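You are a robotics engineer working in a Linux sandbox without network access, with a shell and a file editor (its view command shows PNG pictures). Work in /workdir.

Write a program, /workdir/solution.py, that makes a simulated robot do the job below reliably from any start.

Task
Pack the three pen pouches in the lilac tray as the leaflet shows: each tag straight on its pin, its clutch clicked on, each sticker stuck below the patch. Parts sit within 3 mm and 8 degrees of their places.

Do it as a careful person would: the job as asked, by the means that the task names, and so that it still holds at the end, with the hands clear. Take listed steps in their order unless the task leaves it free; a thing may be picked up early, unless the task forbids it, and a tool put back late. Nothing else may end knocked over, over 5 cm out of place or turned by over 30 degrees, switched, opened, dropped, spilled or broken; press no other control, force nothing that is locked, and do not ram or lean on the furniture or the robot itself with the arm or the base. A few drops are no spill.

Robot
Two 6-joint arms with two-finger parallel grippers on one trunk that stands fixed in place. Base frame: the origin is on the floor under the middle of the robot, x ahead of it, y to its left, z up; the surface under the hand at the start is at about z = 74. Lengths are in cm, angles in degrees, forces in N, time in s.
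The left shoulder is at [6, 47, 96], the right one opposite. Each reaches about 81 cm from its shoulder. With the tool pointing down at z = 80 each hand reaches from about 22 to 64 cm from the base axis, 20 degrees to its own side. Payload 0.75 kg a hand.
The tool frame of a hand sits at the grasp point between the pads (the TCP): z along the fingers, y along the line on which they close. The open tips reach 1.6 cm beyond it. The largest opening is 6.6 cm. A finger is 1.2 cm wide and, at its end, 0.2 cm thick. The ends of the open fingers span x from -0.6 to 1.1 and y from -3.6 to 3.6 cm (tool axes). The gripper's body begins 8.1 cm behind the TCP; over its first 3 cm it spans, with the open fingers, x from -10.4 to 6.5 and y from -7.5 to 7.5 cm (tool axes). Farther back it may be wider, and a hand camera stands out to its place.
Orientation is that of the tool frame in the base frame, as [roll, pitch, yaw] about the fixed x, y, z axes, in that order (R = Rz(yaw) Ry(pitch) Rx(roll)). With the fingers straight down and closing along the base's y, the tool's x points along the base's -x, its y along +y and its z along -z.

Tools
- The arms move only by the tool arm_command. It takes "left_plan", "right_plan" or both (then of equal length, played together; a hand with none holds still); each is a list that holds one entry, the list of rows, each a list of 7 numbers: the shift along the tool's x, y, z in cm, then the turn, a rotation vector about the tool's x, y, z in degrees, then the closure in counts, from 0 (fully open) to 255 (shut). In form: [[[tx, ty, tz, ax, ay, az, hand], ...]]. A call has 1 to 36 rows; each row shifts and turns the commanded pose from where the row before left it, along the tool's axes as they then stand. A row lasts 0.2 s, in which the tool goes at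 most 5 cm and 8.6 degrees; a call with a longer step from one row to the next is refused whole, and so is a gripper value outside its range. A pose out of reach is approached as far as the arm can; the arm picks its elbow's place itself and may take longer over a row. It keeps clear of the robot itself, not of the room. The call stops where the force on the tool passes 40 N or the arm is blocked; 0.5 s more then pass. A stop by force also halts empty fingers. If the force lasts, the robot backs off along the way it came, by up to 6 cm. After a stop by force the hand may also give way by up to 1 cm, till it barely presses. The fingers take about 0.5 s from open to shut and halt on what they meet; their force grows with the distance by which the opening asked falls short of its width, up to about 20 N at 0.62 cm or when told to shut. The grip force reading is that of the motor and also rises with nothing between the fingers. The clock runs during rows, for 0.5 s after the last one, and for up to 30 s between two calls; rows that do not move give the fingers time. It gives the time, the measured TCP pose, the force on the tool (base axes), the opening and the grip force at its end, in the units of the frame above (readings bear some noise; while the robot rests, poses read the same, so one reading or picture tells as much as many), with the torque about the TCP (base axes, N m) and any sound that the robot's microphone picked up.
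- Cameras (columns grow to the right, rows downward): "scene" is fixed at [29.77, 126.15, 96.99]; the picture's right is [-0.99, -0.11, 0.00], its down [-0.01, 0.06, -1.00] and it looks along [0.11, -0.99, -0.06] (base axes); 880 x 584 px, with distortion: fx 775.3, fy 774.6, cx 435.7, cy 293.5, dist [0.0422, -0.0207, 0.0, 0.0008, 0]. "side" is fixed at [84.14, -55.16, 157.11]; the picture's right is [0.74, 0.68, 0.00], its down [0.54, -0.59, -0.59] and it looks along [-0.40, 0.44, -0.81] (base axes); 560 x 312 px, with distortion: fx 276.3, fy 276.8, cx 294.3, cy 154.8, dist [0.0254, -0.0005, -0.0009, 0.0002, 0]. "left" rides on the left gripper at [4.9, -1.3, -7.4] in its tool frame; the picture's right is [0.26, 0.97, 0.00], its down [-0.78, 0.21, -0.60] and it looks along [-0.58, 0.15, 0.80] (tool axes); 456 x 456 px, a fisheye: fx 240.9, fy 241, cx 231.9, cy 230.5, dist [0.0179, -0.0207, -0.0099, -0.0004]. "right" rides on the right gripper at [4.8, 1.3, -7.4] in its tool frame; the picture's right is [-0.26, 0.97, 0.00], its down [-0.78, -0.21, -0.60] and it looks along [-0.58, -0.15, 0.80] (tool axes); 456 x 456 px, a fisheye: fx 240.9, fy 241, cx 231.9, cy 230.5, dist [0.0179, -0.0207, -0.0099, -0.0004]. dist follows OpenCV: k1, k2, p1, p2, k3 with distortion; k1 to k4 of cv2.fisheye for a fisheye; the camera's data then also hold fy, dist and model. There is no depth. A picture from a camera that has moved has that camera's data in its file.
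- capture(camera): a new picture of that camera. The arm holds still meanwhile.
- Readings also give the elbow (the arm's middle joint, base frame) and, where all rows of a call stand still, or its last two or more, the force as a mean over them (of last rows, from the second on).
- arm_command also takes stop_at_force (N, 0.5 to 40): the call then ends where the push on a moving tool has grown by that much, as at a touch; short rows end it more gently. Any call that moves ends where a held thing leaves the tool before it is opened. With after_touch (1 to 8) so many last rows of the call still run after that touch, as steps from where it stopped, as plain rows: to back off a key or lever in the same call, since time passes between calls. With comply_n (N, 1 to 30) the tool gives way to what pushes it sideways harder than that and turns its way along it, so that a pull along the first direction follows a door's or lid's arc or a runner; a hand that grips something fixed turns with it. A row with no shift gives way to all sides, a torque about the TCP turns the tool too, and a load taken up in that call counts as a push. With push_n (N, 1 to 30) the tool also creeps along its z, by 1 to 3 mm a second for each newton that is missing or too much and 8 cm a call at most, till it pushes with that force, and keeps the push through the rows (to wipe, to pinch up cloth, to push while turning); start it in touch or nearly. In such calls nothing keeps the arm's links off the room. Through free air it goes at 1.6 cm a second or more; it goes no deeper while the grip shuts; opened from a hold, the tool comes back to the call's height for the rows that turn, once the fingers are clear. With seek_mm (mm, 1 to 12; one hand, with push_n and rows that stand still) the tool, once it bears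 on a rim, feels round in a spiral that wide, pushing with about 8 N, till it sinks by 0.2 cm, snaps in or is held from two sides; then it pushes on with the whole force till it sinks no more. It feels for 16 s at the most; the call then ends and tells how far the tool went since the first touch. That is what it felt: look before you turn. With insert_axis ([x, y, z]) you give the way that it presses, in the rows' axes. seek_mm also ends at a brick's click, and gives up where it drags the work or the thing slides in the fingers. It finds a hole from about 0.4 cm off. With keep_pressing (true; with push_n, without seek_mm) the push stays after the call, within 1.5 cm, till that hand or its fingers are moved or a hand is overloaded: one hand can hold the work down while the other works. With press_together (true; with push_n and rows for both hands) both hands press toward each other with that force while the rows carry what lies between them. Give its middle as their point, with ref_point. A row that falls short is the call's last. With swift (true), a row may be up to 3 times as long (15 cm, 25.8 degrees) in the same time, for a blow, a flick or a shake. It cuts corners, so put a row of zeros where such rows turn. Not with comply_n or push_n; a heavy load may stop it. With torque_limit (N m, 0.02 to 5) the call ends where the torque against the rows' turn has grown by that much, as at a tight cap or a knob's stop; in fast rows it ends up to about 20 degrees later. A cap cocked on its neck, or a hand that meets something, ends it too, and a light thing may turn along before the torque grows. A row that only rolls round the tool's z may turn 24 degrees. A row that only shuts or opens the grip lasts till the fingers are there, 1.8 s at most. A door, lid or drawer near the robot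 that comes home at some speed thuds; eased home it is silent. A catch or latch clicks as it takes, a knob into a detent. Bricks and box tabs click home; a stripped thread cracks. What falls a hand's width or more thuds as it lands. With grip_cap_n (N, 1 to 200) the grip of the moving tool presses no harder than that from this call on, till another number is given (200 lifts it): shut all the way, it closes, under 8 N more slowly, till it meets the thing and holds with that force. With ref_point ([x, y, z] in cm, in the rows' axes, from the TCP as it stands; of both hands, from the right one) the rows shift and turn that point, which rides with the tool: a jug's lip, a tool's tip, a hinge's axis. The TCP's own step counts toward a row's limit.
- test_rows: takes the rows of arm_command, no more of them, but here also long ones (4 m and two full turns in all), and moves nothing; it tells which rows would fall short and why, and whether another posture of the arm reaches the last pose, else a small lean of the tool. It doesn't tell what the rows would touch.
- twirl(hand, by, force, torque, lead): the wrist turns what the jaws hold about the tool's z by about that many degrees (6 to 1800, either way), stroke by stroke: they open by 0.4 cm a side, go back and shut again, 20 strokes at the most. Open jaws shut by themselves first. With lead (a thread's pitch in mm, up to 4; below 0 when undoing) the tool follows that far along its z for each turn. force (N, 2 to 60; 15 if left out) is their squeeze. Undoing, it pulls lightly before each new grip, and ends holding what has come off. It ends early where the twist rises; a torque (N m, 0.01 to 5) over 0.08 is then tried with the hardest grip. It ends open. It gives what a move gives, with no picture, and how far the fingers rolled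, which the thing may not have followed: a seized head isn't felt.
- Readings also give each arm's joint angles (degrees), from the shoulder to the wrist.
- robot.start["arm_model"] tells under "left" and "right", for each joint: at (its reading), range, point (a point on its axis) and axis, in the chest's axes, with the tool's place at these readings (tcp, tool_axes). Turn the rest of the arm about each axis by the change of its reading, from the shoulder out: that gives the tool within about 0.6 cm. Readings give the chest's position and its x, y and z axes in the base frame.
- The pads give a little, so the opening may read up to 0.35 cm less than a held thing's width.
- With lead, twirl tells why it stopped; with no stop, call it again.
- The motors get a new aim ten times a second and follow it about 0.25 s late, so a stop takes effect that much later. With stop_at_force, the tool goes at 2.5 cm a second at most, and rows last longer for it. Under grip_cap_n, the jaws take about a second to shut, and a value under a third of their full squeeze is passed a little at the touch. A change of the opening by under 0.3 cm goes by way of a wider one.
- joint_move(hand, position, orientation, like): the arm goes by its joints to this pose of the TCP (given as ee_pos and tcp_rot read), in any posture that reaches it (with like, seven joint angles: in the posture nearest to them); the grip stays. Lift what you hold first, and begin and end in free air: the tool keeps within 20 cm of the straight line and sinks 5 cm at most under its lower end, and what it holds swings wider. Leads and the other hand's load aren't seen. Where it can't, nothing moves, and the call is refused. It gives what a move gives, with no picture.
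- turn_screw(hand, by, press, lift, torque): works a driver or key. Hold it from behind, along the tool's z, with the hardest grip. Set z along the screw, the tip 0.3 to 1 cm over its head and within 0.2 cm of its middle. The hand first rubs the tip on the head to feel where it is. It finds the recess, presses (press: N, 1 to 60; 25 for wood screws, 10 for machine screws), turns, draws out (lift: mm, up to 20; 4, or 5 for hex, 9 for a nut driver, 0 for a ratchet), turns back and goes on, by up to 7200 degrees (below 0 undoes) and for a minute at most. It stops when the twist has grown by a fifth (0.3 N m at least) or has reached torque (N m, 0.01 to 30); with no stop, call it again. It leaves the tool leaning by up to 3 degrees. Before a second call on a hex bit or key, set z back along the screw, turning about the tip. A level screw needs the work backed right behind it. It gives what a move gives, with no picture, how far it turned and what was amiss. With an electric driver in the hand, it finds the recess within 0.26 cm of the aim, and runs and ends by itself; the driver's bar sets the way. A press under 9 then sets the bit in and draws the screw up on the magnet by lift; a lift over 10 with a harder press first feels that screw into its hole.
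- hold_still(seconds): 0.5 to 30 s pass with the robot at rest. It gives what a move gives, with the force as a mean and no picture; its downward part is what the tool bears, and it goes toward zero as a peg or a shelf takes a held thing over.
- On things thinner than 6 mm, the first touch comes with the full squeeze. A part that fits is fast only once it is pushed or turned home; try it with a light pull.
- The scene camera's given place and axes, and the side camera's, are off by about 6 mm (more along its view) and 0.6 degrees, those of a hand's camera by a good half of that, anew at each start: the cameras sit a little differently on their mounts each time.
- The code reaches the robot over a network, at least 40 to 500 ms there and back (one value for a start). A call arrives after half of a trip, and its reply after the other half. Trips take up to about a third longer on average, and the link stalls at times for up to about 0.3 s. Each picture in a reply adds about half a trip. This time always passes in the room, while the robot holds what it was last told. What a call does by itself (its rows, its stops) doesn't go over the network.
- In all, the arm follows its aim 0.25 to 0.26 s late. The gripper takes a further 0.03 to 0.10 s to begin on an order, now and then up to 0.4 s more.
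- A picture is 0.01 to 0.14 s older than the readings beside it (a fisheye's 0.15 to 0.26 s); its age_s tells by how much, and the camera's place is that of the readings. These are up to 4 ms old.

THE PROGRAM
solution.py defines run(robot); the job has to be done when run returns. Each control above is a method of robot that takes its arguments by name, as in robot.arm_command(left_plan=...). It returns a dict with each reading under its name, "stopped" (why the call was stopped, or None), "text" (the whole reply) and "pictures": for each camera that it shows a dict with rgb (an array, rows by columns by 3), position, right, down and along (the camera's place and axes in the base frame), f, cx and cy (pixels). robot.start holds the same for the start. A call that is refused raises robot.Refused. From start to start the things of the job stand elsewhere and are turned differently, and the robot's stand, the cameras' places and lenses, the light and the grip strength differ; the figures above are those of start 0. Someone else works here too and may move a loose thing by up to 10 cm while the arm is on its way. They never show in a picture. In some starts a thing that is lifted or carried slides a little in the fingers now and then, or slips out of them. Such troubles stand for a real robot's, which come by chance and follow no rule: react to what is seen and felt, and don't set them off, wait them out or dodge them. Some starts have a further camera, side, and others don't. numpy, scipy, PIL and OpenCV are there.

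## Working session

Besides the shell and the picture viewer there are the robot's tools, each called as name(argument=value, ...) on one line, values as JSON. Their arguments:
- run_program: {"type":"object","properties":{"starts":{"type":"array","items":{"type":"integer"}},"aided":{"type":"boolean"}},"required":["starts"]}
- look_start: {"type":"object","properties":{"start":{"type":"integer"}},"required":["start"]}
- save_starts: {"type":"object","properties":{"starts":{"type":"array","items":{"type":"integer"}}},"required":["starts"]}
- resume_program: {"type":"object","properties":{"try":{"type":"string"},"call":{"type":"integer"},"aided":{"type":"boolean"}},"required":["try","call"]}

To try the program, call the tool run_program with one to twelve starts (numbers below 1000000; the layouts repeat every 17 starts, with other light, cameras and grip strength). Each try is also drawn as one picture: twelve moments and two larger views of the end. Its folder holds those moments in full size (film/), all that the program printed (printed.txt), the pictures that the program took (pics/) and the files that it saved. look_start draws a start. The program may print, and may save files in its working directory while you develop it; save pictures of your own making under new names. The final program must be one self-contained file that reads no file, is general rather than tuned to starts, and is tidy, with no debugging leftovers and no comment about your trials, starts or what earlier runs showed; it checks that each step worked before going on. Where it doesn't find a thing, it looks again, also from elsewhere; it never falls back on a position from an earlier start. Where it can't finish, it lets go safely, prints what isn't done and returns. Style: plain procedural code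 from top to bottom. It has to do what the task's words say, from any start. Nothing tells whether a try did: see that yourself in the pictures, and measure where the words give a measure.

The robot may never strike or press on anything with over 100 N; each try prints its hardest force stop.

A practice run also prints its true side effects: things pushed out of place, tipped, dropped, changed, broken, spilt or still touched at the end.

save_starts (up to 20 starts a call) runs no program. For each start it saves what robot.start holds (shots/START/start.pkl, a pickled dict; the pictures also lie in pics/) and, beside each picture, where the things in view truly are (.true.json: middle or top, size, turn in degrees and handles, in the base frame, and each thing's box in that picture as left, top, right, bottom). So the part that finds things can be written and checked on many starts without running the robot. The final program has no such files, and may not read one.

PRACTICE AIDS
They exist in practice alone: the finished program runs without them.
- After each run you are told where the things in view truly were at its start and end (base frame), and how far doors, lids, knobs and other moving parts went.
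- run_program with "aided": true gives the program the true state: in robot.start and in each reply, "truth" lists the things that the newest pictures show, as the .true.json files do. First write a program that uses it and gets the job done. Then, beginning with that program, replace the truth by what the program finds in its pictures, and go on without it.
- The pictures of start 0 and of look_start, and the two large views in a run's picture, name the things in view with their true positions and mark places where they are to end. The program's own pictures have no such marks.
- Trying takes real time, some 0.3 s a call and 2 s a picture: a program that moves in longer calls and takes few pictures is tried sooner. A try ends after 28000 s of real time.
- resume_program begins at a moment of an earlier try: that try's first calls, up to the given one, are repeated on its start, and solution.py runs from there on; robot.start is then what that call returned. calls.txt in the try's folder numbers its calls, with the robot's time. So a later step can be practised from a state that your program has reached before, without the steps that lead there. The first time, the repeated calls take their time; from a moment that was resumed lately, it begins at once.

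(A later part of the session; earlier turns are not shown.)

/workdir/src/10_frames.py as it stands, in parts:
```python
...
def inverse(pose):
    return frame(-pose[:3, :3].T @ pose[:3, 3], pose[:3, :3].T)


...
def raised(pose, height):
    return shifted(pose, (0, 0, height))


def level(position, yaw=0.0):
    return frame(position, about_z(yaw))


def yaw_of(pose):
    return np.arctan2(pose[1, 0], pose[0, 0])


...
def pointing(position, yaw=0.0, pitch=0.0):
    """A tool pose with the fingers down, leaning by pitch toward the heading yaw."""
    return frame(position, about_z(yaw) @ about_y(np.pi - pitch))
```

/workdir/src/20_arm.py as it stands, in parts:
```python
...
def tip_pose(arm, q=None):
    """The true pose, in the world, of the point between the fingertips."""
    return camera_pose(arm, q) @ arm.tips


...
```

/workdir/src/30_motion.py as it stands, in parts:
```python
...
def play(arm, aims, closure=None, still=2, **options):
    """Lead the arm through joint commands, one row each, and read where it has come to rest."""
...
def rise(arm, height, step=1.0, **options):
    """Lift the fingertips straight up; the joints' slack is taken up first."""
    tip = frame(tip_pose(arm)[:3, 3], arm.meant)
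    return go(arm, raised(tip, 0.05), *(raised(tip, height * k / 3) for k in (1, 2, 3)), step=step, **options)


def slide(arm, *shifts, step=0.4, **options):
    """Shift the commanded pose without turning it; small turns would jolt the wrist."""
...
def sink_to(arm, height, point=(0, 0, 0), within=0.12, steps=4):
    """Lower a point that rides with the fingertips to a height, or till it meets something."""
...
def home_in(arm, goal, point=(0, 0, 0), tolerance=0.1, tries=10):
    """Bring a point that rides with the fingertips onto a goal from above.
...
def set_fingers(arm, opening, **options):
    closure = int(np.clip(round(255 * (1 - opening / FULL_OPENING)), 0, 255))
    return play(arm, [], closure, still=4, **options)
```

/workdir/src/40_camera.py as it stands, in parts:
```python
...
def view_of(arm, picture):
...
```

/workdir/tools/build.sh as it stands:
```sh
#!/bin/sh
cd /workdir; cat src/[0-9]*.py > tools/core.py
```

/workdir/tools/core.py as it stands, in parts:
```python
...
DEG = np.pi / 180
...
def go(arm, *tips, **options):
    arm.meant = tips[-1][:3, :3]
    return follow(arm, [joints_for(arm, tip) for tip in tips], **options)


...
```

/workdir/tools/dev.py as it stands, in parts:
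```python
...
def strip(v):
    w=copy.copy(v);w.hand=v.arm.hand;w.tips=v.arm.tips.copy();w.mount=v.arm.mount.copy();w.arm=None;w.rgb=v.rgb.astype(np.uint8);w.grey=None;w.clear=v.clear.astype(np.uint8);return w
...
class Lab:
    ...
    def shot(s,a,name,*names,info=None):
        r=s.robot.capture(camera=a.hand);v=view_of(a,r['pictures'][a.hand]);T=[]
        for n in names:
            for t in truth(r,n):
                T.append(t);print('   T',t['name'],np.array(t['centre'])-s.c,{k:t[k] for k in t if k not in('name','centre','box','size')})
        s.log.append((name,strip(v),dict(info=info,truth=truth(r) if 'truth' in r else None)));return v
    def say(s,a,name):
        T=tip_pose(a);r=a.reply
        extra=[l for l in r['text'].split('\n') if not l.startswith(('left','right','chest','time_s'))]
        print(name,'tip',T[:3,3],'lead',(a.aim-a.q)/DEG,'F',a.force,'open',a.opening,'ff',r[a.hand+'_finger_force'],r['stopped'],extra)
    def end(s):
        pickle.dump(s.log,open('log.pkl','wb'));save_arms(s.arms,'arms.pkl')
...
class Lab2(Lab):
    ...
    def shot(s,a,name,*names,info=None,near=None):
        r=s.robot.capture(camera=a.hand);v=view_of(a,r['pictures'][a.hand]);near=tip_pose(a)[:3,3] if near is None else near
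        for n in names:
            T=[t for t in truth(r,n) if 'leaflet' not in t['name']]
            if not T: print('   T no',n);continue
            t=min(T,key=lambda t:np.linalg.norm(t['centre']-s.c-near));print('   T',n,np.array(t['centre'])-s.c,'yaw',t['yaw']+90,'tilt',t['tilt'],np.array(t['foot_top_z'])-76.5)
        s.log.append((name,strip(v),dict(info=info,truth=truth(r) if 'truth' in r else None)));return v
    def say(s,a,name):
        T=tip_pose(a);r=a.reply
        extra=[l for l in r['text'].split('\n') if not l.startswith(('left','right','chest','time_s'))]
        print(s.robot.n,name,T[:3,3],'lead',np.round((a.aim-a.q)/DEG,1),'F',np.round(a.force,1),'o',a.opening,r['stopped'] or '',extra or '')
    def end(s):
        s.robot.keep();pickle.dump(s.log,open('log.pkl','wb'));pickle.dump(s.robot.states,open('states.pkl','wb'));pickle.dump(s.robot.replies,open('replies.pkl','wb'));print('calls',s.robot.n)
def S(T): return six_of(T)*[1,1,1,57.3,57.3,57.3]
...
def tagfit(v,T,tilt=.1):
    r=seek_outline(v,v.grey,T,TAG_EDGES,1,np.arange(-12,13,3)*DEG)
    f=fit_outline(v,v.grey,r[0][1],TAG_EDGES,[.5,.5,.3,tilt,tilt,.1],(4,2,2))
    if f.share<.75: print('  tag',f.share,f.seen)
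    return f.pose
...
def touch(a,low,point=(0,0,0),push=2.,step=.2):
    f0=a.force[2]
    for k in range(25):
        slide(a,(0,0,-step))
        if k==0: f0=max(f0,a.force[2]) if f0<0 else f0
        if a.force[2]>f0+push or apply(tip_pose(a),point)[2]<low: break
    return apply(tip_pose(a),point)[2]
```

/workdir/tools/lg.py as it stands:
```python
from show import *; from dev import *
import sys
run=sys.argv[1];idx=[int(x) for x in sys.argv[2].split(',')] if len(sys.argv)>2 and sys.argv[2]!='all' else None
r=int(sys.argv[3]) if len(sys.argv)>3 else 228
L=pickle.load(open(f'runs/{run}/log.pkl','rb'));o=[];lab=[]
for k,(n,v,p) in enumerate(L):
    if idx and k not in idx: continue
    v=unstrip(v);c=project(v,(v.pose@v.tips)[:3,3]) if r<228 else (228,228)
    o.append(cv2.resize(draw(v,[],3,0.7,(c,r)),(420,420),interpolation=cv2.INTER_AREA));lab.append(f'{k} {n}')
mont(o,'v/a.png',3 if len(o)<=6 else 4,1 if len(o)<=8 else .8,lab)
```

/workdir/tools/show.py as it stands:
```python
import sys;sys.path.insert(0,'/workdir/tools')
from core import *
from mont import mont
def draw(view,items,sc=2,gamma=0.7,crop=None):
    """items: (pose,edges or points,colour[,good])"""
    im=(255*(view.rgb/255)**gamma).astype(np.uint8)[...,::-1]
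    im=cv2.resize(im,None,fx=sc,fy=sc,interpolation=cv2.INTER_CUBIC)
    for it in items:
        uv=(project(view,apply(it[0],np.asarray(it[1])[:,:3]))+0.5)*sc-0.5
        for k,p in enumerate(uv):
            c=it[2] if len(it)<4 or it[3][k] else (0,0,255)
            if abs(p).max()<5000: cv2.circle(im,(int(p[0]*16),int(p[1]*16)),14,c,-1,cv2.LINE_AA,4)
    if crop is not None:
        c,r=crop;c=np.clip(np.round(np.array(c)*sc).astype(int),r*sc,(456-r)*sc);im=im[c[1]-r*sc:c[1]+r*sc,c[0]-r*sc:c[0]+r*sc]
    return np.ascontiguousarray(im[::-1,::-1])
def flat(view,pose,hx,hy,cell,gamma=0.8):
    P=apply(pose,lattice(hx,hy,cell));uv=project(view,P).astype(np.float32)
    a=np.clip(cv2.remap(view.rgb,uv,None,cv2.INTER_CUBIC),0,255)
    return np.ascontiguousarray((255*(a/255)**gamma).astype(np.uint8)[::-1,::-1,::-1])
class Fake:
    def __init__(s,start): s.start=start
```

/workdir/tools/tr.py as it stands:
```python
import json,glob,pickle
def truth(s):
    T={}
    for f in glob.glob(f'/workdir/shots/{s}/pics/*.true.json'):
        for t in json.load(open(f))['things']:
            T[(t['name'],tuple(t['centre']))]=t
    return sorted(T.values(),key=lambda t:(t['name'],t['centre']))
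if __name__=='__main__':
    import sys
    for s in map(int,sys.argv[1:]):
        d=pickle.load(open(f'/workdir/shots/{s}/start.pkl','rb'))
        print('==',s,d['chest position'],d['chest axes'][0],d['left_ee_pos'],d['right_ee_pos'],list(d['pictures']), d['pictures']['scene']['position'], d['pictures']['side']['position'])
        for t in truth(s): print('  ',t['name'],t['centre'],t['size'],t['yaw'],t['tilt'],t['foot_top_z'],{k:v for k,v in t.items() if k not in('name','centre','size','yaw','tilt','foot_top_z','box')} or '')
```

View /workdir/start0/pics/000_scene.png

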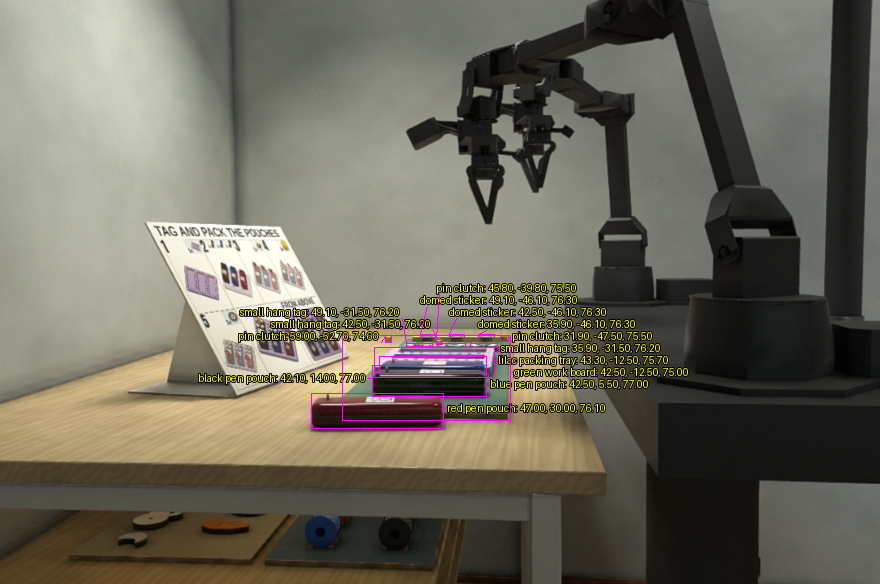

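View /workdir/start0/pics/000_right.png

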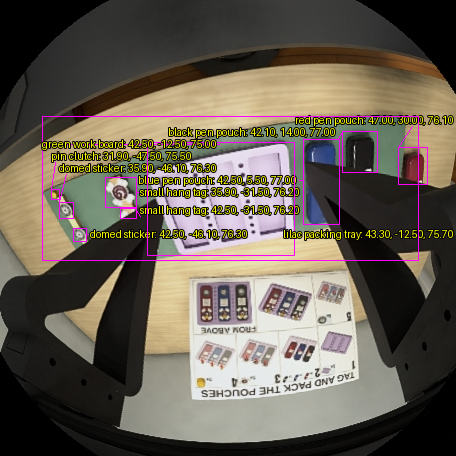

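```bash
cd /workdir; cat > tools/lay.py <<'E'
import sys;sys.path.insert(0,'/workdir/tools')
from tr import truth
import numpy as np,pickle
for s in range(17):
    T=truth(s);d=pickle.load(open(f'/workdir/shots/{s}/start.pkl','rb'))
    tr=[t for t in T if 'tray' in t['name']][0]
    print(s,'tray',tr['centre'][:2],tr['yaw']+90,'|',' '.join(f"{t['name'][:3]}({t['centre'][0]:.0f},{t['centre'][1]:.0f},{(t['yaw']+270)%360-180:.0f},t{t['tilt']})" for t in T if 'pouch' in t['name']),'|',' '.join(f"({t['centre'][0]:.0f},{t['centre'][1]:.0f},z{t['foot_top_z'][0]-76.5:.1f},t{t['tilt']})" for t in T if 'clutch' in t['name']),'|',[int(t['yaw']+90) for t in T if 'tag' in t['name']],[int(t['yaw']+90) for t in T if 'stick' in t['name']],sum(1 for t in T if 'tag' in t['name']), d['chest position'], 'side' in d['pictures'])
E
python tools/lay.py
```

```text
0 tray [43.3, -12.5] 0.0 | bla(42,14,2,t0) blu(42,6,-1,t0) red(47,30,7,t0) | (32,-48,z-1.6,t0) (46,-40,z-1.6,t0) (59,-53,z-2.5,t0) | [3, -4, 2] [0, 0, 0] 3 [0.01, -0.0, 95.99] True
1 tray [48.3, -12.5] 0.0 | bla(52,16,-17,t0) blu(48,6,-1,t0) red(48,28,157,t9) | (32,-35,z-2.5,t0) (34,-17,z-2.5,t0) (69,-33,z-2.5,t0) | [3, -4, 2] [0, 0, 0] 3 [-0.0, -0.01, 95.99] True
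2 tray [53.3, 2.5] 0.0 | bla(42,28,-176,t0) blu(65,28,12,t7) red(51,45,6,t0) | (35,-8,z-2.5,t0) (46,-41,z-2.5,t0) (63,-23,z-1.6,t0) | [3, -4, 2] [0, 0, 0] 3 [0.01, -0.0, 96.0] True
3 tray [48.3, -2.5] 0.0 | bla(47,24,2,t0) blu(48,16,-1,t0) red(40,35,-169,t0) | (32,11,z-2.5,t0) (36,-26,z-1.6,t0) | [3, -4, 2] [0, 0, 0] 3 [0.03, 0.0, 96.01] True
4 tray [53.3, -2.5] 0.0 | bla(50,27,179,t0) blu(52,16,-1,t0) red(58,36,-174,t0) | (37,-36,z-2.5,t0) (67,-16,z-2.5,t0) | [3, -4, 2] [0, 0, 0] 3 [-0.0, 0.0, 95.99] True
5 tray [43.3, 2.5] 0.0 | bla(32,29,4,t0) blu(42,20,-1,t0) red(52,36,-6,t0) | (28,-6,z-2.5,t180) (33,-46,z-2.5,t0) (51,-40,z-2.5,t180) | [3, -4, 2] [0, 0, 0] 3 [-0.02, -0.02, 96.01] True
6 tray [48.3, -17.5] 0.0 | bla(43,10,175,t0) blu(48,0,-1,t0) red(48,24,-59,t5) | (30,-27,z-2.5,t0) (35,-62,z-2.5,t0) (69,-31,z-2.5,t0) | [3, -4, 2] [0, 0, 0] 3 [0.0, -0.0, 96.02] True
7 tray [43.3, -7.5] 0.0 | bla(42,19,2,t0) blu(42,10,-1,t0) red(46,40,2,t0) | (30,-27,z-2.5,t0) (58,-30,z-2.5,t0) (63,-45,z-2.5,t0) | [3, -4, 2] [0, 0, 0] 3 [-0.03, 0.01, 96.0] True
8 tray [48.3, -2.5] 0.0 | bla(47,24,2,t0) blu(48,16,-1,t0) red(50,36,142,t0) | (32,-41,z-2.5,t0) (59,-20,z-1.6,t0) | [3, -4, 2] [0, 0, 0] 3 [-0.01, -0.0, 96.0] True
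9 tray [43.3, -17.5] 0.0 | bla(42,9,2,t0) blu(42,0,-1,t0) red(44,22,76,t6) | (27,-41,z-2.5,t0) (36,-63,z-2.5,t0) (54,-33,z-1.6,t0) | [3, -4, 2] [0, 0, 0] 3 [-0.02, 0.01, 96.01] True
10 tray [43.3, -27.5] 0.0 | bla(52,19,-5,t0) blu(31,-5,35,t0) red(50,1,-153,t0) | (28,-26,z-2.5,t0) (42,-70,z-2.5,t180) (56,-56,z-2.5,t0) | [3, -4, 2] [0, 0, 0] 3 [-0.01, -0.0, 96.02] True
11 tray [53.3, -2.5] 0.0 | bla(52,24,2,t0) blu(52,16,-1,t0) red(45,33,170,t0) | (36,-7,z-2.5,t0) (54,-45,z-2.5,t0) (68,-31,z-2.5,t0) | [3, -4, 2] [0, 0, 0] 3 [-0.02, -0.0, 96.0] True
12 tray [43.3, -7.5] 0.0 | bla(34,23,33,t0) blu(42,10,-1,t0) red(52,26,0,t0) | (31,-41,z-1.6,t0) (56,-32,z-2.8,t86) (58,-14,z-2.5,t0) | [3, -4, 2] [0, 0, 0] 3 [0.0, 0.0, 96.0] True
13 tray [43.3, -7.5] 0.0 | bla(42,19,2,t0) blu(53,11,173,t0) red(51,29,-158,t0) | (55,-36,z-2.5,t0) (58,-25,z-2.5,t0) (58,-43,z-2.5,t0) | [3, -4, 2] [0, 0, 0] 3 [0.01, -0.02, 96.0] True
14 tray [48.3, -12.5] 0.0 | bla(44,15,5,t0) blu(51,5,5,t0) red(49,27,149,t9) | (29,-40,z-2.5,t0) (60,-19,z-2.5,t0) (62,-24,z-2.5,t0) | [3, -4, 2] [0, 0, 0] 3 [-0.0, 0.01, 96.0] True
15 tray [43.3, -12.5] 0.0 | bla(37,33,155,t0) blu(45,7,-2,t0) red(49,20,171,t0) | (52,-39,z-1.6,t0) (57,-42,z-2.5,t0) (60,-32,z-2.5,t0) | [3, -4, 2, 3] [0, 0, 0] 4 [-0.0, -0.02, 96.02] True
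16 tray [43.3, -12.5] 0.0 | bla(36,18,-84,t0) blu(42,6,-1,t0) red(47,28,78,t6) | (31,-57,z-2.5,t0) (51,-27,z-1.6,t0) (58,-18,z-2.5,t0) | [3, -4, 2] [0, 0, 0] 3 [0.0, -0.0, 95.99] True
```

```bash
cd /workdir; python tools/lg.py 025_start0 all 228; ls runs/025_start0 runs/011_start0
```

```text
runs/011_start0:
arms.pkl
calls.txt
film.png
log.pkl
printed.txt
solution.py

runs/025_start0:
calls.txt
film.png
log.pkl
printed.txt
replies.pkl
solution.py
states.pkl
```

View /workdir/v/a.png

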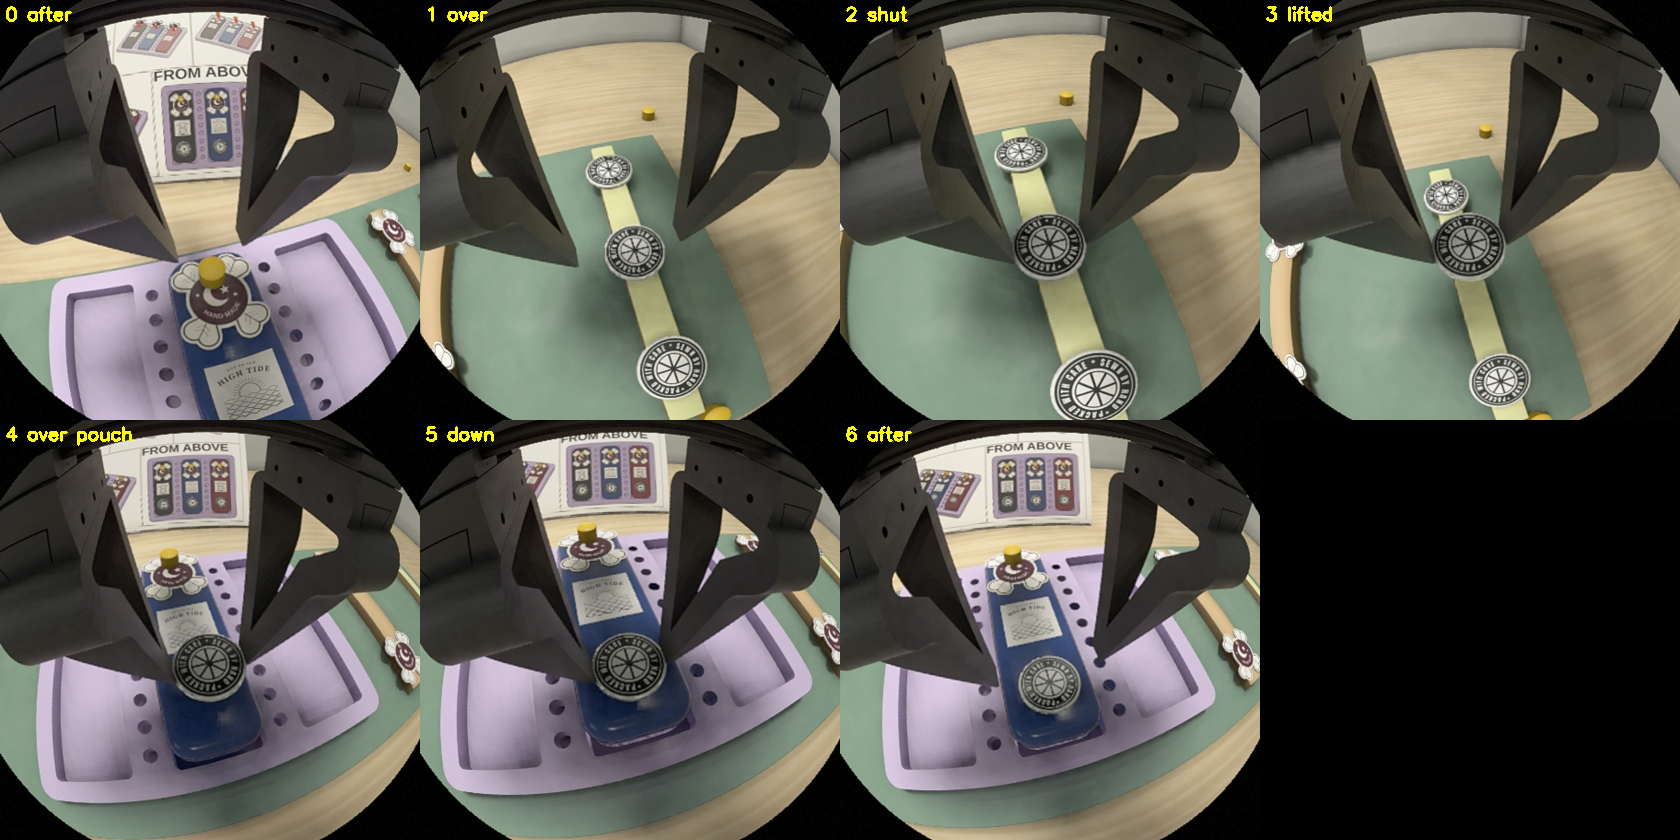

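```bash
cd /workdir; python tools/tr.py 15 12 10; python - <<'E'
import pickle
d=pickle.load(open('/workdir/shots/0/start.pkl','rb'))
print(d.keys());print(d['arm_model']['right'])
E
```

```text
== 15 [-0.0, -0.02, 96.02] [1.0, 0.0004, 0.0] [36.11, 21.01, 101.05] [38.9, -14.83, 95.8] ['scene', 'right', 'left', 'side'] [ 74.9   99.01 105.22] [-29.26 108.27 152.64]
   black pen pouch [36.7, 32.9, 76.1] [5.2, 16.5, 4.2] 65.0 0 [74.0, 78.1] 
   blue pen pouch [44.6, 7.4, 77.0] [5.2, 16.5, 4.2] -92.0 0 [74.9, 79.0] 
   domed sticker [35.9, -46.1, 76.3] [3.4, 3.4, 0.3] -90.0 0 [76.1, 76.4] 
   domed sticker [42.5, -46.1, 76.3] [3.4, 3.4, 0.3] -90.0 0 [76.1, 76.4] 
   domed sticker [49.1, -46.1, 76.3] [3.4, 3.4, 0.3] -90.0 0 [76.1, 76.4] 
   green work board [42.5, -12.5, 75.0] [78.0, 24.0, 2.1] -90.0 0 [74.0, 76.1] 
   lilac packing tray [43.3, -12.5, 75.7] [24.6, 19.6, 1.6] -90.0 0 [74.9, 76.5] 
   pin clutch [52.0, -38.9, 75.5] [1.5, 1.5, 1.3] 124.0 0 [74.9, 76.2] 
   pin clutch [57.3, -41.7, 74.6] [1.5, 1.5, 1.3] -97.0 0 [74.0, 75.3] 
   pin clutch [60.0, -31.7, 74.6] [1.5, 1.5, 1.3] -132.0 0 [74.0, 75.3] 
   red pen pouch [49.2, 19.5, 77.0] [5.2, 16.5, 4.2] 81.0 0 [74.9, 79.0] 
   small hang tag [35.9, -31.5, 76.2] [4.8, 5.4, 0.1] -87.0 0 [76.1, 76.2] 
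   small hang tag [42.5, -31.5, 76.2] [4.8, 5.4, 0.1] -94.0 0 [76.1, 76.2] 
   small hang tag [49.1, -31.5, 76.2] [4.8, 5.4, 0.1] -88.0 0 [76.1, 76.2] 
   tagging leaflet [77.4, -4.8, 87.3] [42.0, 19.3, 26.5] -87.0 0 [74.0, 100.5] 
== 12 [0.0, 0.0, 96.0] [1.0, 0.0, 0.0] [34.01, 24.41, 108.83] [34.33, -7.82, 103.3] ['scene', 'right', 'left', 'side'] [  7.85 134.   101.55] [ 81.03 -25.48 169.7 ]
   black pen pouch [33.7, 22.7, 77.0] [5.2, 16.5, 4.2] -57.0 0 [74.9, 79.0] 
   blue pen pouch [42.5, 10.5, 77.0] [5.2, 16.5, 4.2] -91.0 0 [74.9, 79.0] 
   domed sticker [35.9, -41.1, 76.3] [3.4, 3.4, 0.3] -90.0 0 [76.1, 76.4] 
   domed sticker [42.5, -41.1, 76.3] [3.4, 3.4, 0.3] -90.0 0 [76.1, 76.4] 
   domed sticker [49.1, -41.1, 76.3] [3.4, 3.4, 0.3] -90.0 0 [76.1, 76.4] 
   green work board [42.5, -7.5, 75.0] [78.0, 24.0, 2.1] -90.0 0 [74.0, 76.1] 
   lilac packing tray [43.3, -7.5, 75.7] [24.6, 19.6, 1.6] -90.0 0 [74.9, 76.5] 
   pin clutch [31.0, -41.1, 75.5] [1.5, 1.5, 1.3] 140.0 0 [74.9, 76.2] 
   pin clutch [55.5, -32.0, 74.7] [1.5, 1.5, 1.3] 77.0 86 [73.7, 75.8] 
   pin clutch [57.5, -13.5, 74.6] [1.5, 1.5, 1.3] -37.0 0 [74.0, 75.3] 
   red pen pouch [52.3, 26.0, 77.0] [5.2, 16.5, 4.2] -90.0 0 [74.9, 79.0] 
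   small hang tag [35.9, -26.5, 76.2] [4.8, 5.4, 0.1] -87.0 0 [76.1, 76.2] 
   small hang tag [42.5, -26.5, 76.2] [4.8, 5.4, 0.1] -94.0 0 [76.1, 76.2] 
   small hang tag [49.1, -26.5, 76.2] [4.8, 5.4, 0.1] -88.0 0 [76.1, 76.2] 
== 10 [-0.01, -0.0, 96.02] [1.0, 0.0, 0.0] [39.72, 12.56, 95.75] [30.27, -18.39, 108.7] ['scene', 'right', 'left', 'side'] [ 51.6  132.18 125.8 ] [-56.71  60.61 175.01]
   black pen pouch [52.2, 19.4, 76.1] [5.2, 16.5, 4.2] -95.0 0 [74.0, 78.1] 
   blue pen pouch [30.7, -4.8, 77.0] [5.2, 16.5, 4.2] -55.0 0 [74.9, 79.1] 
   domed sticker [35.9, -61.1, 76.3] [3.4, 3.4, 0.3] -90.0 0 [76.1, 76.4] 
   domed sticker [42.5, -61.1, 76.3] [3.4, 3.4, 0.3] -90.0 0 [76.1, 76.4] 
   domed sticker [49.1, -61.1, 76.3] [3.4, 3.4, 0.3] -90.0 0 [76.1, 76.4] 
   green work board [42.5, -27.5, 75.0] [78.0, 24.0, 2.1] -90.0 0 [74.0, 76.1] 
   lilac packing tray [43.3, -27.5, 75.7] [24.6, 19.6, 1.6] -90.0 0 [74.9, 76.5] 
   pin clutch [27.9, -26.3, 74.6] [1.5, 1.5, 1.3] 157.0 0 [74.0, 75.3] 
   pin clutch [41.8, -69.6, 74.6] [1.5, 1.5, 1.3] -98.0 180 [74.0, 75.3] 
   pin clutch [55.5, -56.4, 74.6] [1.5, 1.5, 1.3] 23.0 0 [74.0, 75.3] 
   red pen pouch [50.2, 0.8, 77.0] [5.2, 16.5, 4.2] 117.0 0 [74.9, 79.0] 
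   small hang tag [35.9, -46.5, 76.2] [4.8, 5.4, 0.1] -87.0 0 [76.1, 76.2] 
   small hang tag [42.5, -46.5, 76.2] [4.8, 5.4, 0.1] -94.0 0 [76.1, 76.2] 
   small hang tag [49.1, -46.5, 76.2] [4.8, 5.4, 0.1] -88.0 0 [76.1, 76.2] 
dict_keys(['stopped', 'text', 'time_s', 'left_ee_pos', 'left_tcp_rot', 'left_wrist_force', 'left_wrist_torque', 'left_opening', 'left_finger_force', 'left_joint angles', 'left_elbow', 'right_ee_pos', 'right_tcp_rot', 'right_wrist_force', 'right_wrist_torque', 'right_opening', 'right_finger_force', 'right_joint angles', 'right_elbow', 'chest position', 'chest axes', 'pictures', 'arm_model'])
{'at': [60.1, 12.85, 0.0, 70.76, 0.04, 97.66, 59.77], 'range': [[-175.0, 175.0], [-104.0, 70.0], [0.0, 0.0], [2.0, 178.0], [-175.0, 175.0], [-105.0, 126.0], [-175.0, 175.0]], 'point': [[6.0, -47.0, -4.81], [6.0, -47.0, 0.0], [6.0, -47.0, 0.0], [12.22, -36.18, 27.92], [22.13, -18.95, 30.15], [27.08, -10.34, 31.26], [26.96, -10.54, 20.79]], 'axis': [[0.0, 0.0, 1.0], [-0.8669, 0.4985, 0.0], [0.0, 0.0, 0.0], [-0.8669, 0.4985, 0.0], [0.4954, 0.8615, 0.1113], [-0.8669, 0.4985, 0.0006], [-0.0116, -0.0189, -0.9998]], 'slides': [False, False, False, False, False, False, False], 'tcp': [26.86, -10.72, 11.29], 'tool_axes': [[-0.9999, -0.005, 0.0109], [-0.0052, 0.9998, -0.0188], [-0.0108, -0.0189, -0.9998]]}
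```

```bash
cd /workdir; sh tools/build.sh; cat > solution.py <<'E'
import sys;sys.path.insert(0,'/workdir/tools')
from dev import *
def run(robot):
    L=Lab2(robot,'029_start0',203);a=L.arms['right']
    try: main(L,a)
    finally: L.end()
def tagtruth(L,a,near):
    r=L.robot.capture(camera=a.hand);v=view_of(a,r['pictures'][a.hand])
    T=truth(r,'hang tag');t=min(T,key=lambda t:np.linalg.norm(t['centre']-L.c-near))
    return v,level(np.array(t['centre'])-L.c,(t['yaw']+90)*DEG),t
def main(L,a):
    near=np.array((-.6,-26.2,-1.5))
    for push,cap,p in [(push,cap,0) for cap in (20,6,3) for push in (1.5,4,8)]*2:
        v,T,t=tagtruth(L,a,near);T[2,3]=-1.5
        if t['tilt']>10 or abs(T[1,3]+26.2)>2.5: print('lost',t);break
        T=tagfit(v,T,.01);T=level(T[:3,3],yaw_of(T));near=T[:3,3]
        grip=pointing((0.1,0,-0.1),0,p*DEG);G=T@grip
        set_fingers(a,5.6);go(a,raised(G,3),raised(G,2));home_in(a,G[:3,3]+(0,0,0.5));f0=a.force[2];touch(a,-2.4,push=push)
        e=S(inverse(G)@tip_pose(a));f1=a.force[2]
        set_fingers(a,0,grip_cap_n=cap);set_fingers(a,0);o1=a.opening;e2=S(inverse(G)@tip_pose(a))
        t0=a.reply['time_s'];rise(a,2.);o=[a.opening]
        for k in range(4):
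            if a.opening<3: break
            slide(a,(0,0,1),(0,0,-1),(0,0,1),(0,0,-1),still=10);o.append(a.opening)
        print('push',push,'cap',cap,'F',round(f0,1),round(f1,1),'e',e,'z2',round(e2[2],2),'shut',o1,o,round(a.reply['time_s']-t0),'s')
        go(a,raised(G,1.2));touch(a,G[2,3]+.2);set_fingers(a,6.6);rise(a,2.5)
E
```

```text
(no output)
```

resume_program(try="029_start0", call=203, aided=true)

```text
start 0: the program ran to its end; ended at 1243 s after 398 calls; force stops 0; side effects: none; picture: runs/032_start0/film.png
truly, at the start (base frame, cm): black pen pouch middle [42.1, 14.0, 77.0], turned -88.0 degrees; small hang tag middle [35.9, -31.5, 76.2], turned -87.0 degrees; domed sticker middle [35.9, -46.1, 76.3], turned -90.0 degrees; blue pen pouch middle [42.5, 5.5, 77.0], turned -91.0 degrees; small hang tag middle [42.5, -31.5, 76.2], turned -94.0 degrees; domed sticker middle [42.5, -46.1, 76.3], turned -90.0 degrees; red pen pouch middle [47.0, 30.0, 76.1], turned -83.0 degrees; small hang tag middle [49.1, -31.5, 76.2], turned -88.0 degrees; domed sticker middle [49.1, -46.1, 76.3], turned -90.0 degrees; pin clutch middle [45.8, -39.8, 75.5], turned 151.0 degrees; pin clutch middle [31.9, -47.5, 75.5], turned 128.0 degrees; pin clutch middle [59.0, -52.7, 74.6], turned -105.0 degrees; lilac packing tray middle [43.3, -12.5, 75.7], turned -90.0 degrees; green work board middle [42.5, -12.5, 75.0], turned -90.0 degrees
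truly, at the end (base frame, cm): black pen pouch middle [42.2, 14.0, 77.0], turned -88.0 degrees; small hang tag middle [40.3, -38.3, 75.0], turned -80.0 degrees; domed sticker middle [36.1, -46.1, 76.3], turned -90.0 degrees; blue pen pouch middle [43.5, -12.4, 77.4], turned -90.0 degrees; small hang tag middle [48.4, -12.3, 78.6], turned -92.0 degrees; domed sticker middle [38.8, -12.3, 78.6], turned -90.0 degrees; red pen pouch middle [47.0, 30.0, 76.1], turned -83.0 degrees; small hang tag middle [49.3, -31.5, 76.2], turned -88.0 degrees; domed sticker middle [49.3, -46.1, 76.3], turned -90.0 degrees; pin clutch middle [49.7, -12.4, 79.3], turned 150.0 degrees; pin clutch middle [32.1, -47.5, 75.5], turned 129.0 degrees; pin clutch middle [59.0, -52.7, 74.6], turned -105.0 degrees; green work board middle [42.6, -12.5, 75.0], turned -90.0 degrees; lilac packing tray middle [43.5, -12.5, 75.7], turned -90.0 degrees; blue work board middle [53.0, -12.5, 53.1], turned -90.0 degrees
push 1.5 cap 20 F 3.3 8.3 e [-0.04 -0.04 -0.04  0.32  1.11  0.1 ] z2 -0.04 shut 3.91 [3.89, 3.89, 3.89, 3.89, 3.89] 20 s
push 4 cap 20 F 3.1 12.3 e [-0.16  0.02 -0.06  0.16  0.59 -0.73] z2 -0.03 shut 3.94 [3.91, 3.91, 3.91, 3.91, 3.91] 20 s
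push 8 cap 20 F 3.5 11.9 e [-0.04  0.03 -0.06 -0.06  0.56  0.18] z2 -0.05 shut 3.89 [3.89, 3.89, 3.89, 3.89, 3.89] 20 s
push 1.5 cap 6 F 3.2 5.9 e [-0.05 -0.12 -0.06  0.38  0.43 -0.45] z2 -0.03 shut 3.98 [3.98, 3.98, 3.98, 3.98, 3.98] 20 s
push 4 cap 6 F 3.5 12.8 e [-0.14 -0.02 -0.07  0.23  0.38  0.01] z2 -0.04 shut 4.94 [2.21] 3 s
push 8 cap 6 F 3.2 13.0 e [-0.08  0.02 -0.02  0.12  0.78  0.07] z2 -0.04 shut 5.34 [2.3] 3 s
push 1.5 cap 3 F 3.1 8.1 e [-0.12  0.01 -0.08  0.22  0.53 -0.21] z2 -0.06 shut 5.22 [2.01] 3 s
push 4 cap 3 F 3.5 9.5 e [-0.04  0.   -0.04  0.14  0.6  -0.21] z2 -0.04 shut 5.43 [3.07, 0.0] 7 s
push 8 cap 3 F 3.3 14.4 e [ 0.03 -0.   -0.07  0.3   0.87 -0.5 ] z2 -0.06 shut 4.93 [2.29] 3 s
push 1.5 cap 20 F 3.2 6.8 e [-0.04  0.02 -0.03  0.14  0.59  0.27] z2 -0.05 shut 3.93 [3.93, 3.93, 3.93, 3.93, 3.93] 19 s
push 4 cap 20 F 2.9 8.4 e [-0.13 -0.03 -0.05  0.14  0.63 -0.26] z2 -0.07 shut 3.92 [3.92, 3.92, 3.92, 3.92, 3.92] 20 s
push 8 cap 20 F 2.9 11.4 e [-0.02  0.01 -0.05  0.13  0.54 -0.11] z2 -0.21 shut 0.01 [0.01] 2 s
push 1.5 cap 6 F 3.3 7.4 e [-0.07 -0.05 -0.04 -0.09  0.54  0.09] z2 -0.01 shut 4.0 [4.0, 4.0, 4.0, 4.0, 4.0] 20 s
push 4 cap 6 F 3.3 10.0 e [-0.06  0.05 -0.03  0.15  0.46  0.67] z2 -0.04 shut 4.4 [2.0] 2 s
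push 8 cap 6 F 3.4 14.4 e [ 0.02 -0.   -0.03 -0.13  0.89 -0.06] z2 -0.04 shut 3.98 [3.98, 3.98, 3.98, 3.98, 3.98] 20 s
push 1.5 cap 3 F 3.2 7.8 e [-0.05  0.02 -0.04  0.14  0.37 -0.25] z2 -0.03 shut 5.46 [2.85] 3 s
push 4 cap 3 F 3.3 9.0 e [ 0.08 -0.07 -0.06  0.12  1.31  0.19] z2 -0.05 shut 5.34 [1.59] 4 s
push 8 cap 3 F 3.4 17.2 e [-0.11 -0.04 -0.01  0.18  0.75  0.27] z2 -0.03 shut 5.17 [1.8] 3 s
calls 601
```

```bash
cd /workdir; cat > solution.py <<'E'
import sys;sys.path.insert(0,'/workdir/tools')
from dev import *
def run(robot):
    L=Lab2(robot,'029_start0',203);a=L.arms['right']
    try: main(L,a)
    finally: L.end()
def tr(L,a,name,near):
    r=L.robot.capture(camera=a.hand);v=view_of(a,r['pictures'][a.hand]);L.log.append((name,strip(v),{}))
    T=truth(r,name);t=min(T,key=lambda t:np.linalg.norm(t['centre']-L.c-near))
    return v,level(np.array(t['centre'])-L.c,(t['yaw']+90)*DEG),t
def main(L,a):
    v,T,t=tr(L,a,'hang tag',np.array((-.6,-26.2,-1.5)));T[2,3]=-1.5
    T=tagfit(v,T,.01);T=level(T[:3,3],yaw_of(T))
    grip=pointing((0.1,0,-0.1),0,0);G=T@grip
    set_fingers(a,5.6);go(a,raised(G,3),raised(G,2));home_in(a,G[:3,3]+(0,0,0.5));touch(a,-2.4,push=1.5)
    set_fingers(a,0,grip_cap_n=20);rise(a,5);print(a.opening)
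    C=np.array((15.7,-40.2,-1.2))
    for off,p in(((0,0),32),((.2,0),32),((0,.3),40),((-.45,0),25),((0,0),32)):
        T=level(C+(*off,.1));go(a,raised(T@grip,4),raised(T@grip,2));v=L.shot(a,'held')
        H=inverse(tip_pose(a))@tagfit(v,tip_pose(a)@inverse(grip));print('in hand',S(grip@H))
        home_in(a,T[:3,3]+(0,0,.4),H[:3,3]);z=touch(a,T[2,3]-.15,H[:3,3],push=1.5);L.say(a,f'down {z:.2f}')
        set_fingers(a,5.6);rise(a,3);v,T,t=tr(L,a,'hang tag',C);print(' tag',T[:3,3]-C,t['tilt'],t['yaw'],t['foot_top_z']);play(a,[],still=30)
        v,T,t=tr(L,a,'hang tag',C);print(' tag',T[:3,3]-C,t['tilt'],t['yaw'],t['foot_top_z'])
        if t['tilt']>10: break
        T[2,3]=-1.1;T=tagfit(v,T,.1);print(' fit',S(T));T=level(T[:3,3],yaw_of(T))
        grip=pointing((0.24,0,-0.35),0,p*DEG);G=T@grip
        go(a,raised(G,3),raised(G,2));home_in(a,G[:3,3]+(0,0,0.5));sink_to(a,G[2,3]);set_fingers(a,0);L.say(a,'shut');rise(a,3);print(' ',a.opening)
        v,T,t=tr(L,a,'clutch',C);print(' clutch',T[:3,3]-C,t['tilt'])
E
```

```text
(no output)
```

resume_program(try="029_start0", call=203, aided=true)

```text
start 0: the program ran to its end; ended at 472 s after 45 calls; force stops 0; side effects: none; picture: runs/033_start0/film.png
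truly, at the start (base frame, cm): black pen pouch middle [42.1, 14.0, 77.0], turned -88.0 degrees; small hang tag middle [35.9, -31.5, 76.2], turned -87.0 degrees; domed sticker middle [35.9, -46.1, 76.3], turned -90.0 degrees; blue pen pouch middle [42.5, 5.5, 77.0], turned -91.0 degrees; small hang tag middle [42.5, -31.5, 76.2], turned -94.0 degrees; domed sticker middle [42.5, -46.1, 76.3], turned -90.0 degrees; red pen pouch middle [47.0, 30.0, 76.1], turned -83.0 degrees; small hang tag middle [49.1, -31.5, 76.2], turned -88.0 degrees; domed sticker middle [49.1, -46.1, 76.3], turned -90.0 degrees; pin clutch middle [45.8, -39.8, 75.5], turned 151.0 degrees; pin clutch middle [31.9, -47.5, 75.5], turned 128.0 degrees; pin clutch middle [59.0, -52.7, 74.6], turned -105.0 degrees; lilac packing tray middle [43.3, -12.5, 75.7], turned -90.0 degrees; green work board middle [42.5, -12.5, 75.0], turned -90.0 degrees
truly, at the end (base frame, cm): black pen pouch middle [42.1, 14.0, 77.0], turned -88.0 degrees; small hang tag middle [57.9, -52.3, 75.1], turned -93.0 degrees; domed sticker middle [35.9, -46.1, 76.3], turned -90.0 degrees; blue pen pouch middle [43.3, -12.4, 77.4], turned -90.0 degrees; small hang tag middle [48.3, -12.3, 78.6], turned -92.0 degrees; domed sticker middle [38.7, -12.3, 78.6], turned -90.0 degrees; red pen pouch middle [47.0, 30.0, 76.1], turned -83.0 degrees; small hang tag middle [49.1, -31.5, 76.2], turned -88.0 degrees; domed sticker middle [49.1, -46.1, 76.3], turned -90.0 degrees; pin clutch middle [49.6, -12.4, 79.3], turned 150.0 degrees; pin clutch middle [31.9, -47.5, 75.5], turned 129.0 degrees; pin clutch middle [59.0, -52.7, 74.6], turned -105.0 degrees; green work board middle [42.5, -12.5, 75.0], turned -90.0 degrees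; lilac packing tray middle [43.4, -12.5, 75.7], turned -90.0 degrees
3.91
in hand [-0.15 -0.03  0.06  1.41 -1.78  0.18]
223 down -1.19 [ 16.05 -40.24  -1.35] lead [-0.2  0.  -0.3 -1.4 -0.3  0.2] F [-10.4   1.4   5.8] o 3.93  
 tag [0.1 0.1 0.1] 0 -90.0 [75.3, 75.4]
 tag [0.1 0.1 0.1] 0 -90.0 [75.3, 75.4]
 fit [ 15.83 -40.27  -1.19   0.26  -0.91  -0.3 ]
234 shut [ 15.82 -40.32  -1.77] lead [-0.3 -0.1 -0.6 -3.1 -0.6  2.4] F [-5.5  1.   3.9] o 3.88  
  3.89
 clutch [ 0.   0.  -0.7] 0
  tag 0.32286995515695066 0.8479087452471483
in hand [ 0.24 -0.1   0.01 -0.76 -2.07 -1.03]
243 down -1.27 [ 15.79 -40.14  -1.63] lead [-0.4  0.1 -0.8 -3.4 -0.5  2.4] F [-6.5  2.1  4.3] o 3.89  
 tag [-1.1  0.4 -0.2] 23 -93.0 [74.0, 76.2]
 tag [-1.1  0.4 -0.2] 23 -93.0 [74.0, 76.2]
calls 248
```

```bash
cd /workdir; python tools/lg.py 033_start0 all 110
```

```text
(no output)
```

View /workdir/v/a.png

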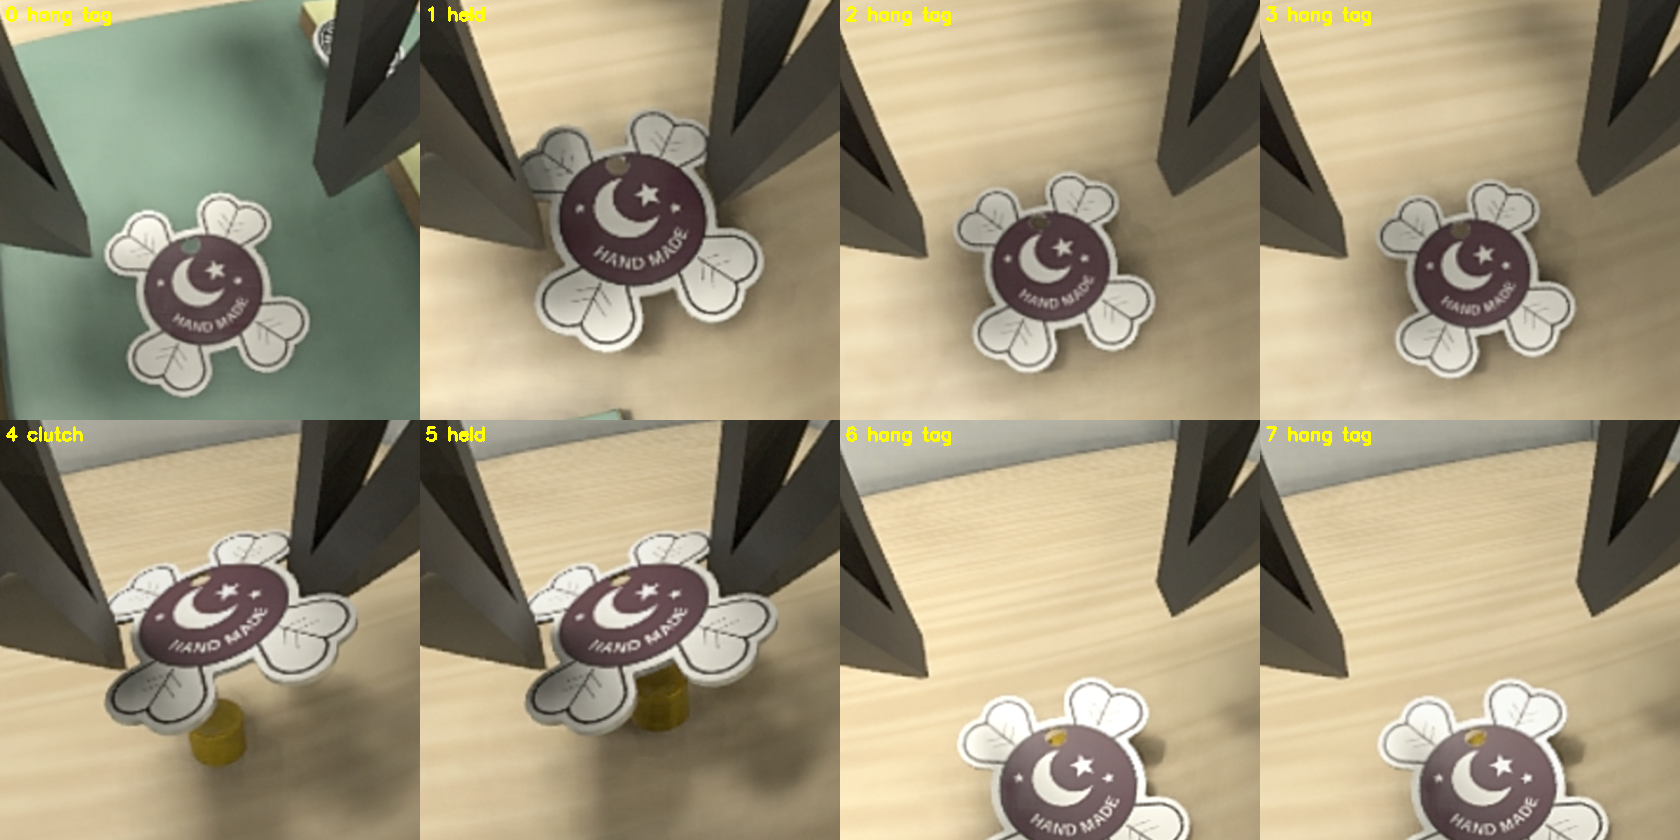

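```bash
cd /workdir; cat > tools/rp.py <<'E'
from dev import *
import sys
run=sys.argv[1];h=sys.argv[2];a0,a1=int(sys.argv[3]),int(sys.argv[4])
R=pickle.load(open(f'runs/{run}/replies.pkl','rb'));St=pickle.load(open(f'runs/{run}/states.pkl','rb'))
for n in sorted(R):
    if not a0<=n<=a1 or h+'_ee_pos' not in R[n] or n not in St: continue
    a=SimpleNamespace(**pickle.loads(St[n])[h]);T=tip_pose(a);r=R[n]
    print(n,f"{r['time_s']:.0f}",T[:3,3],'q',np.round(a.q/DEG,1),'lead',np.round((a.aim-a.q)/DEG,1),'F',np.round(a.force,1),r[h+'_wrist_torque'],a.opening,r['stopped'] or '')
E
PYTHONPATH=tools python tools/rp.py 033_start0 right 204 248
```

```text
Traceback (most recent call last):
  File "/workdir/tools/rp.py", line 1, in <module>
    from dev import *
  File "/workdir/tools/dev.py", line 1, in <module>
    from core import *
  File "/workdir/tools/core.py", line 10, in <module>
    import cv2
ModuleNotFoundError: No module named 'cv2'
```

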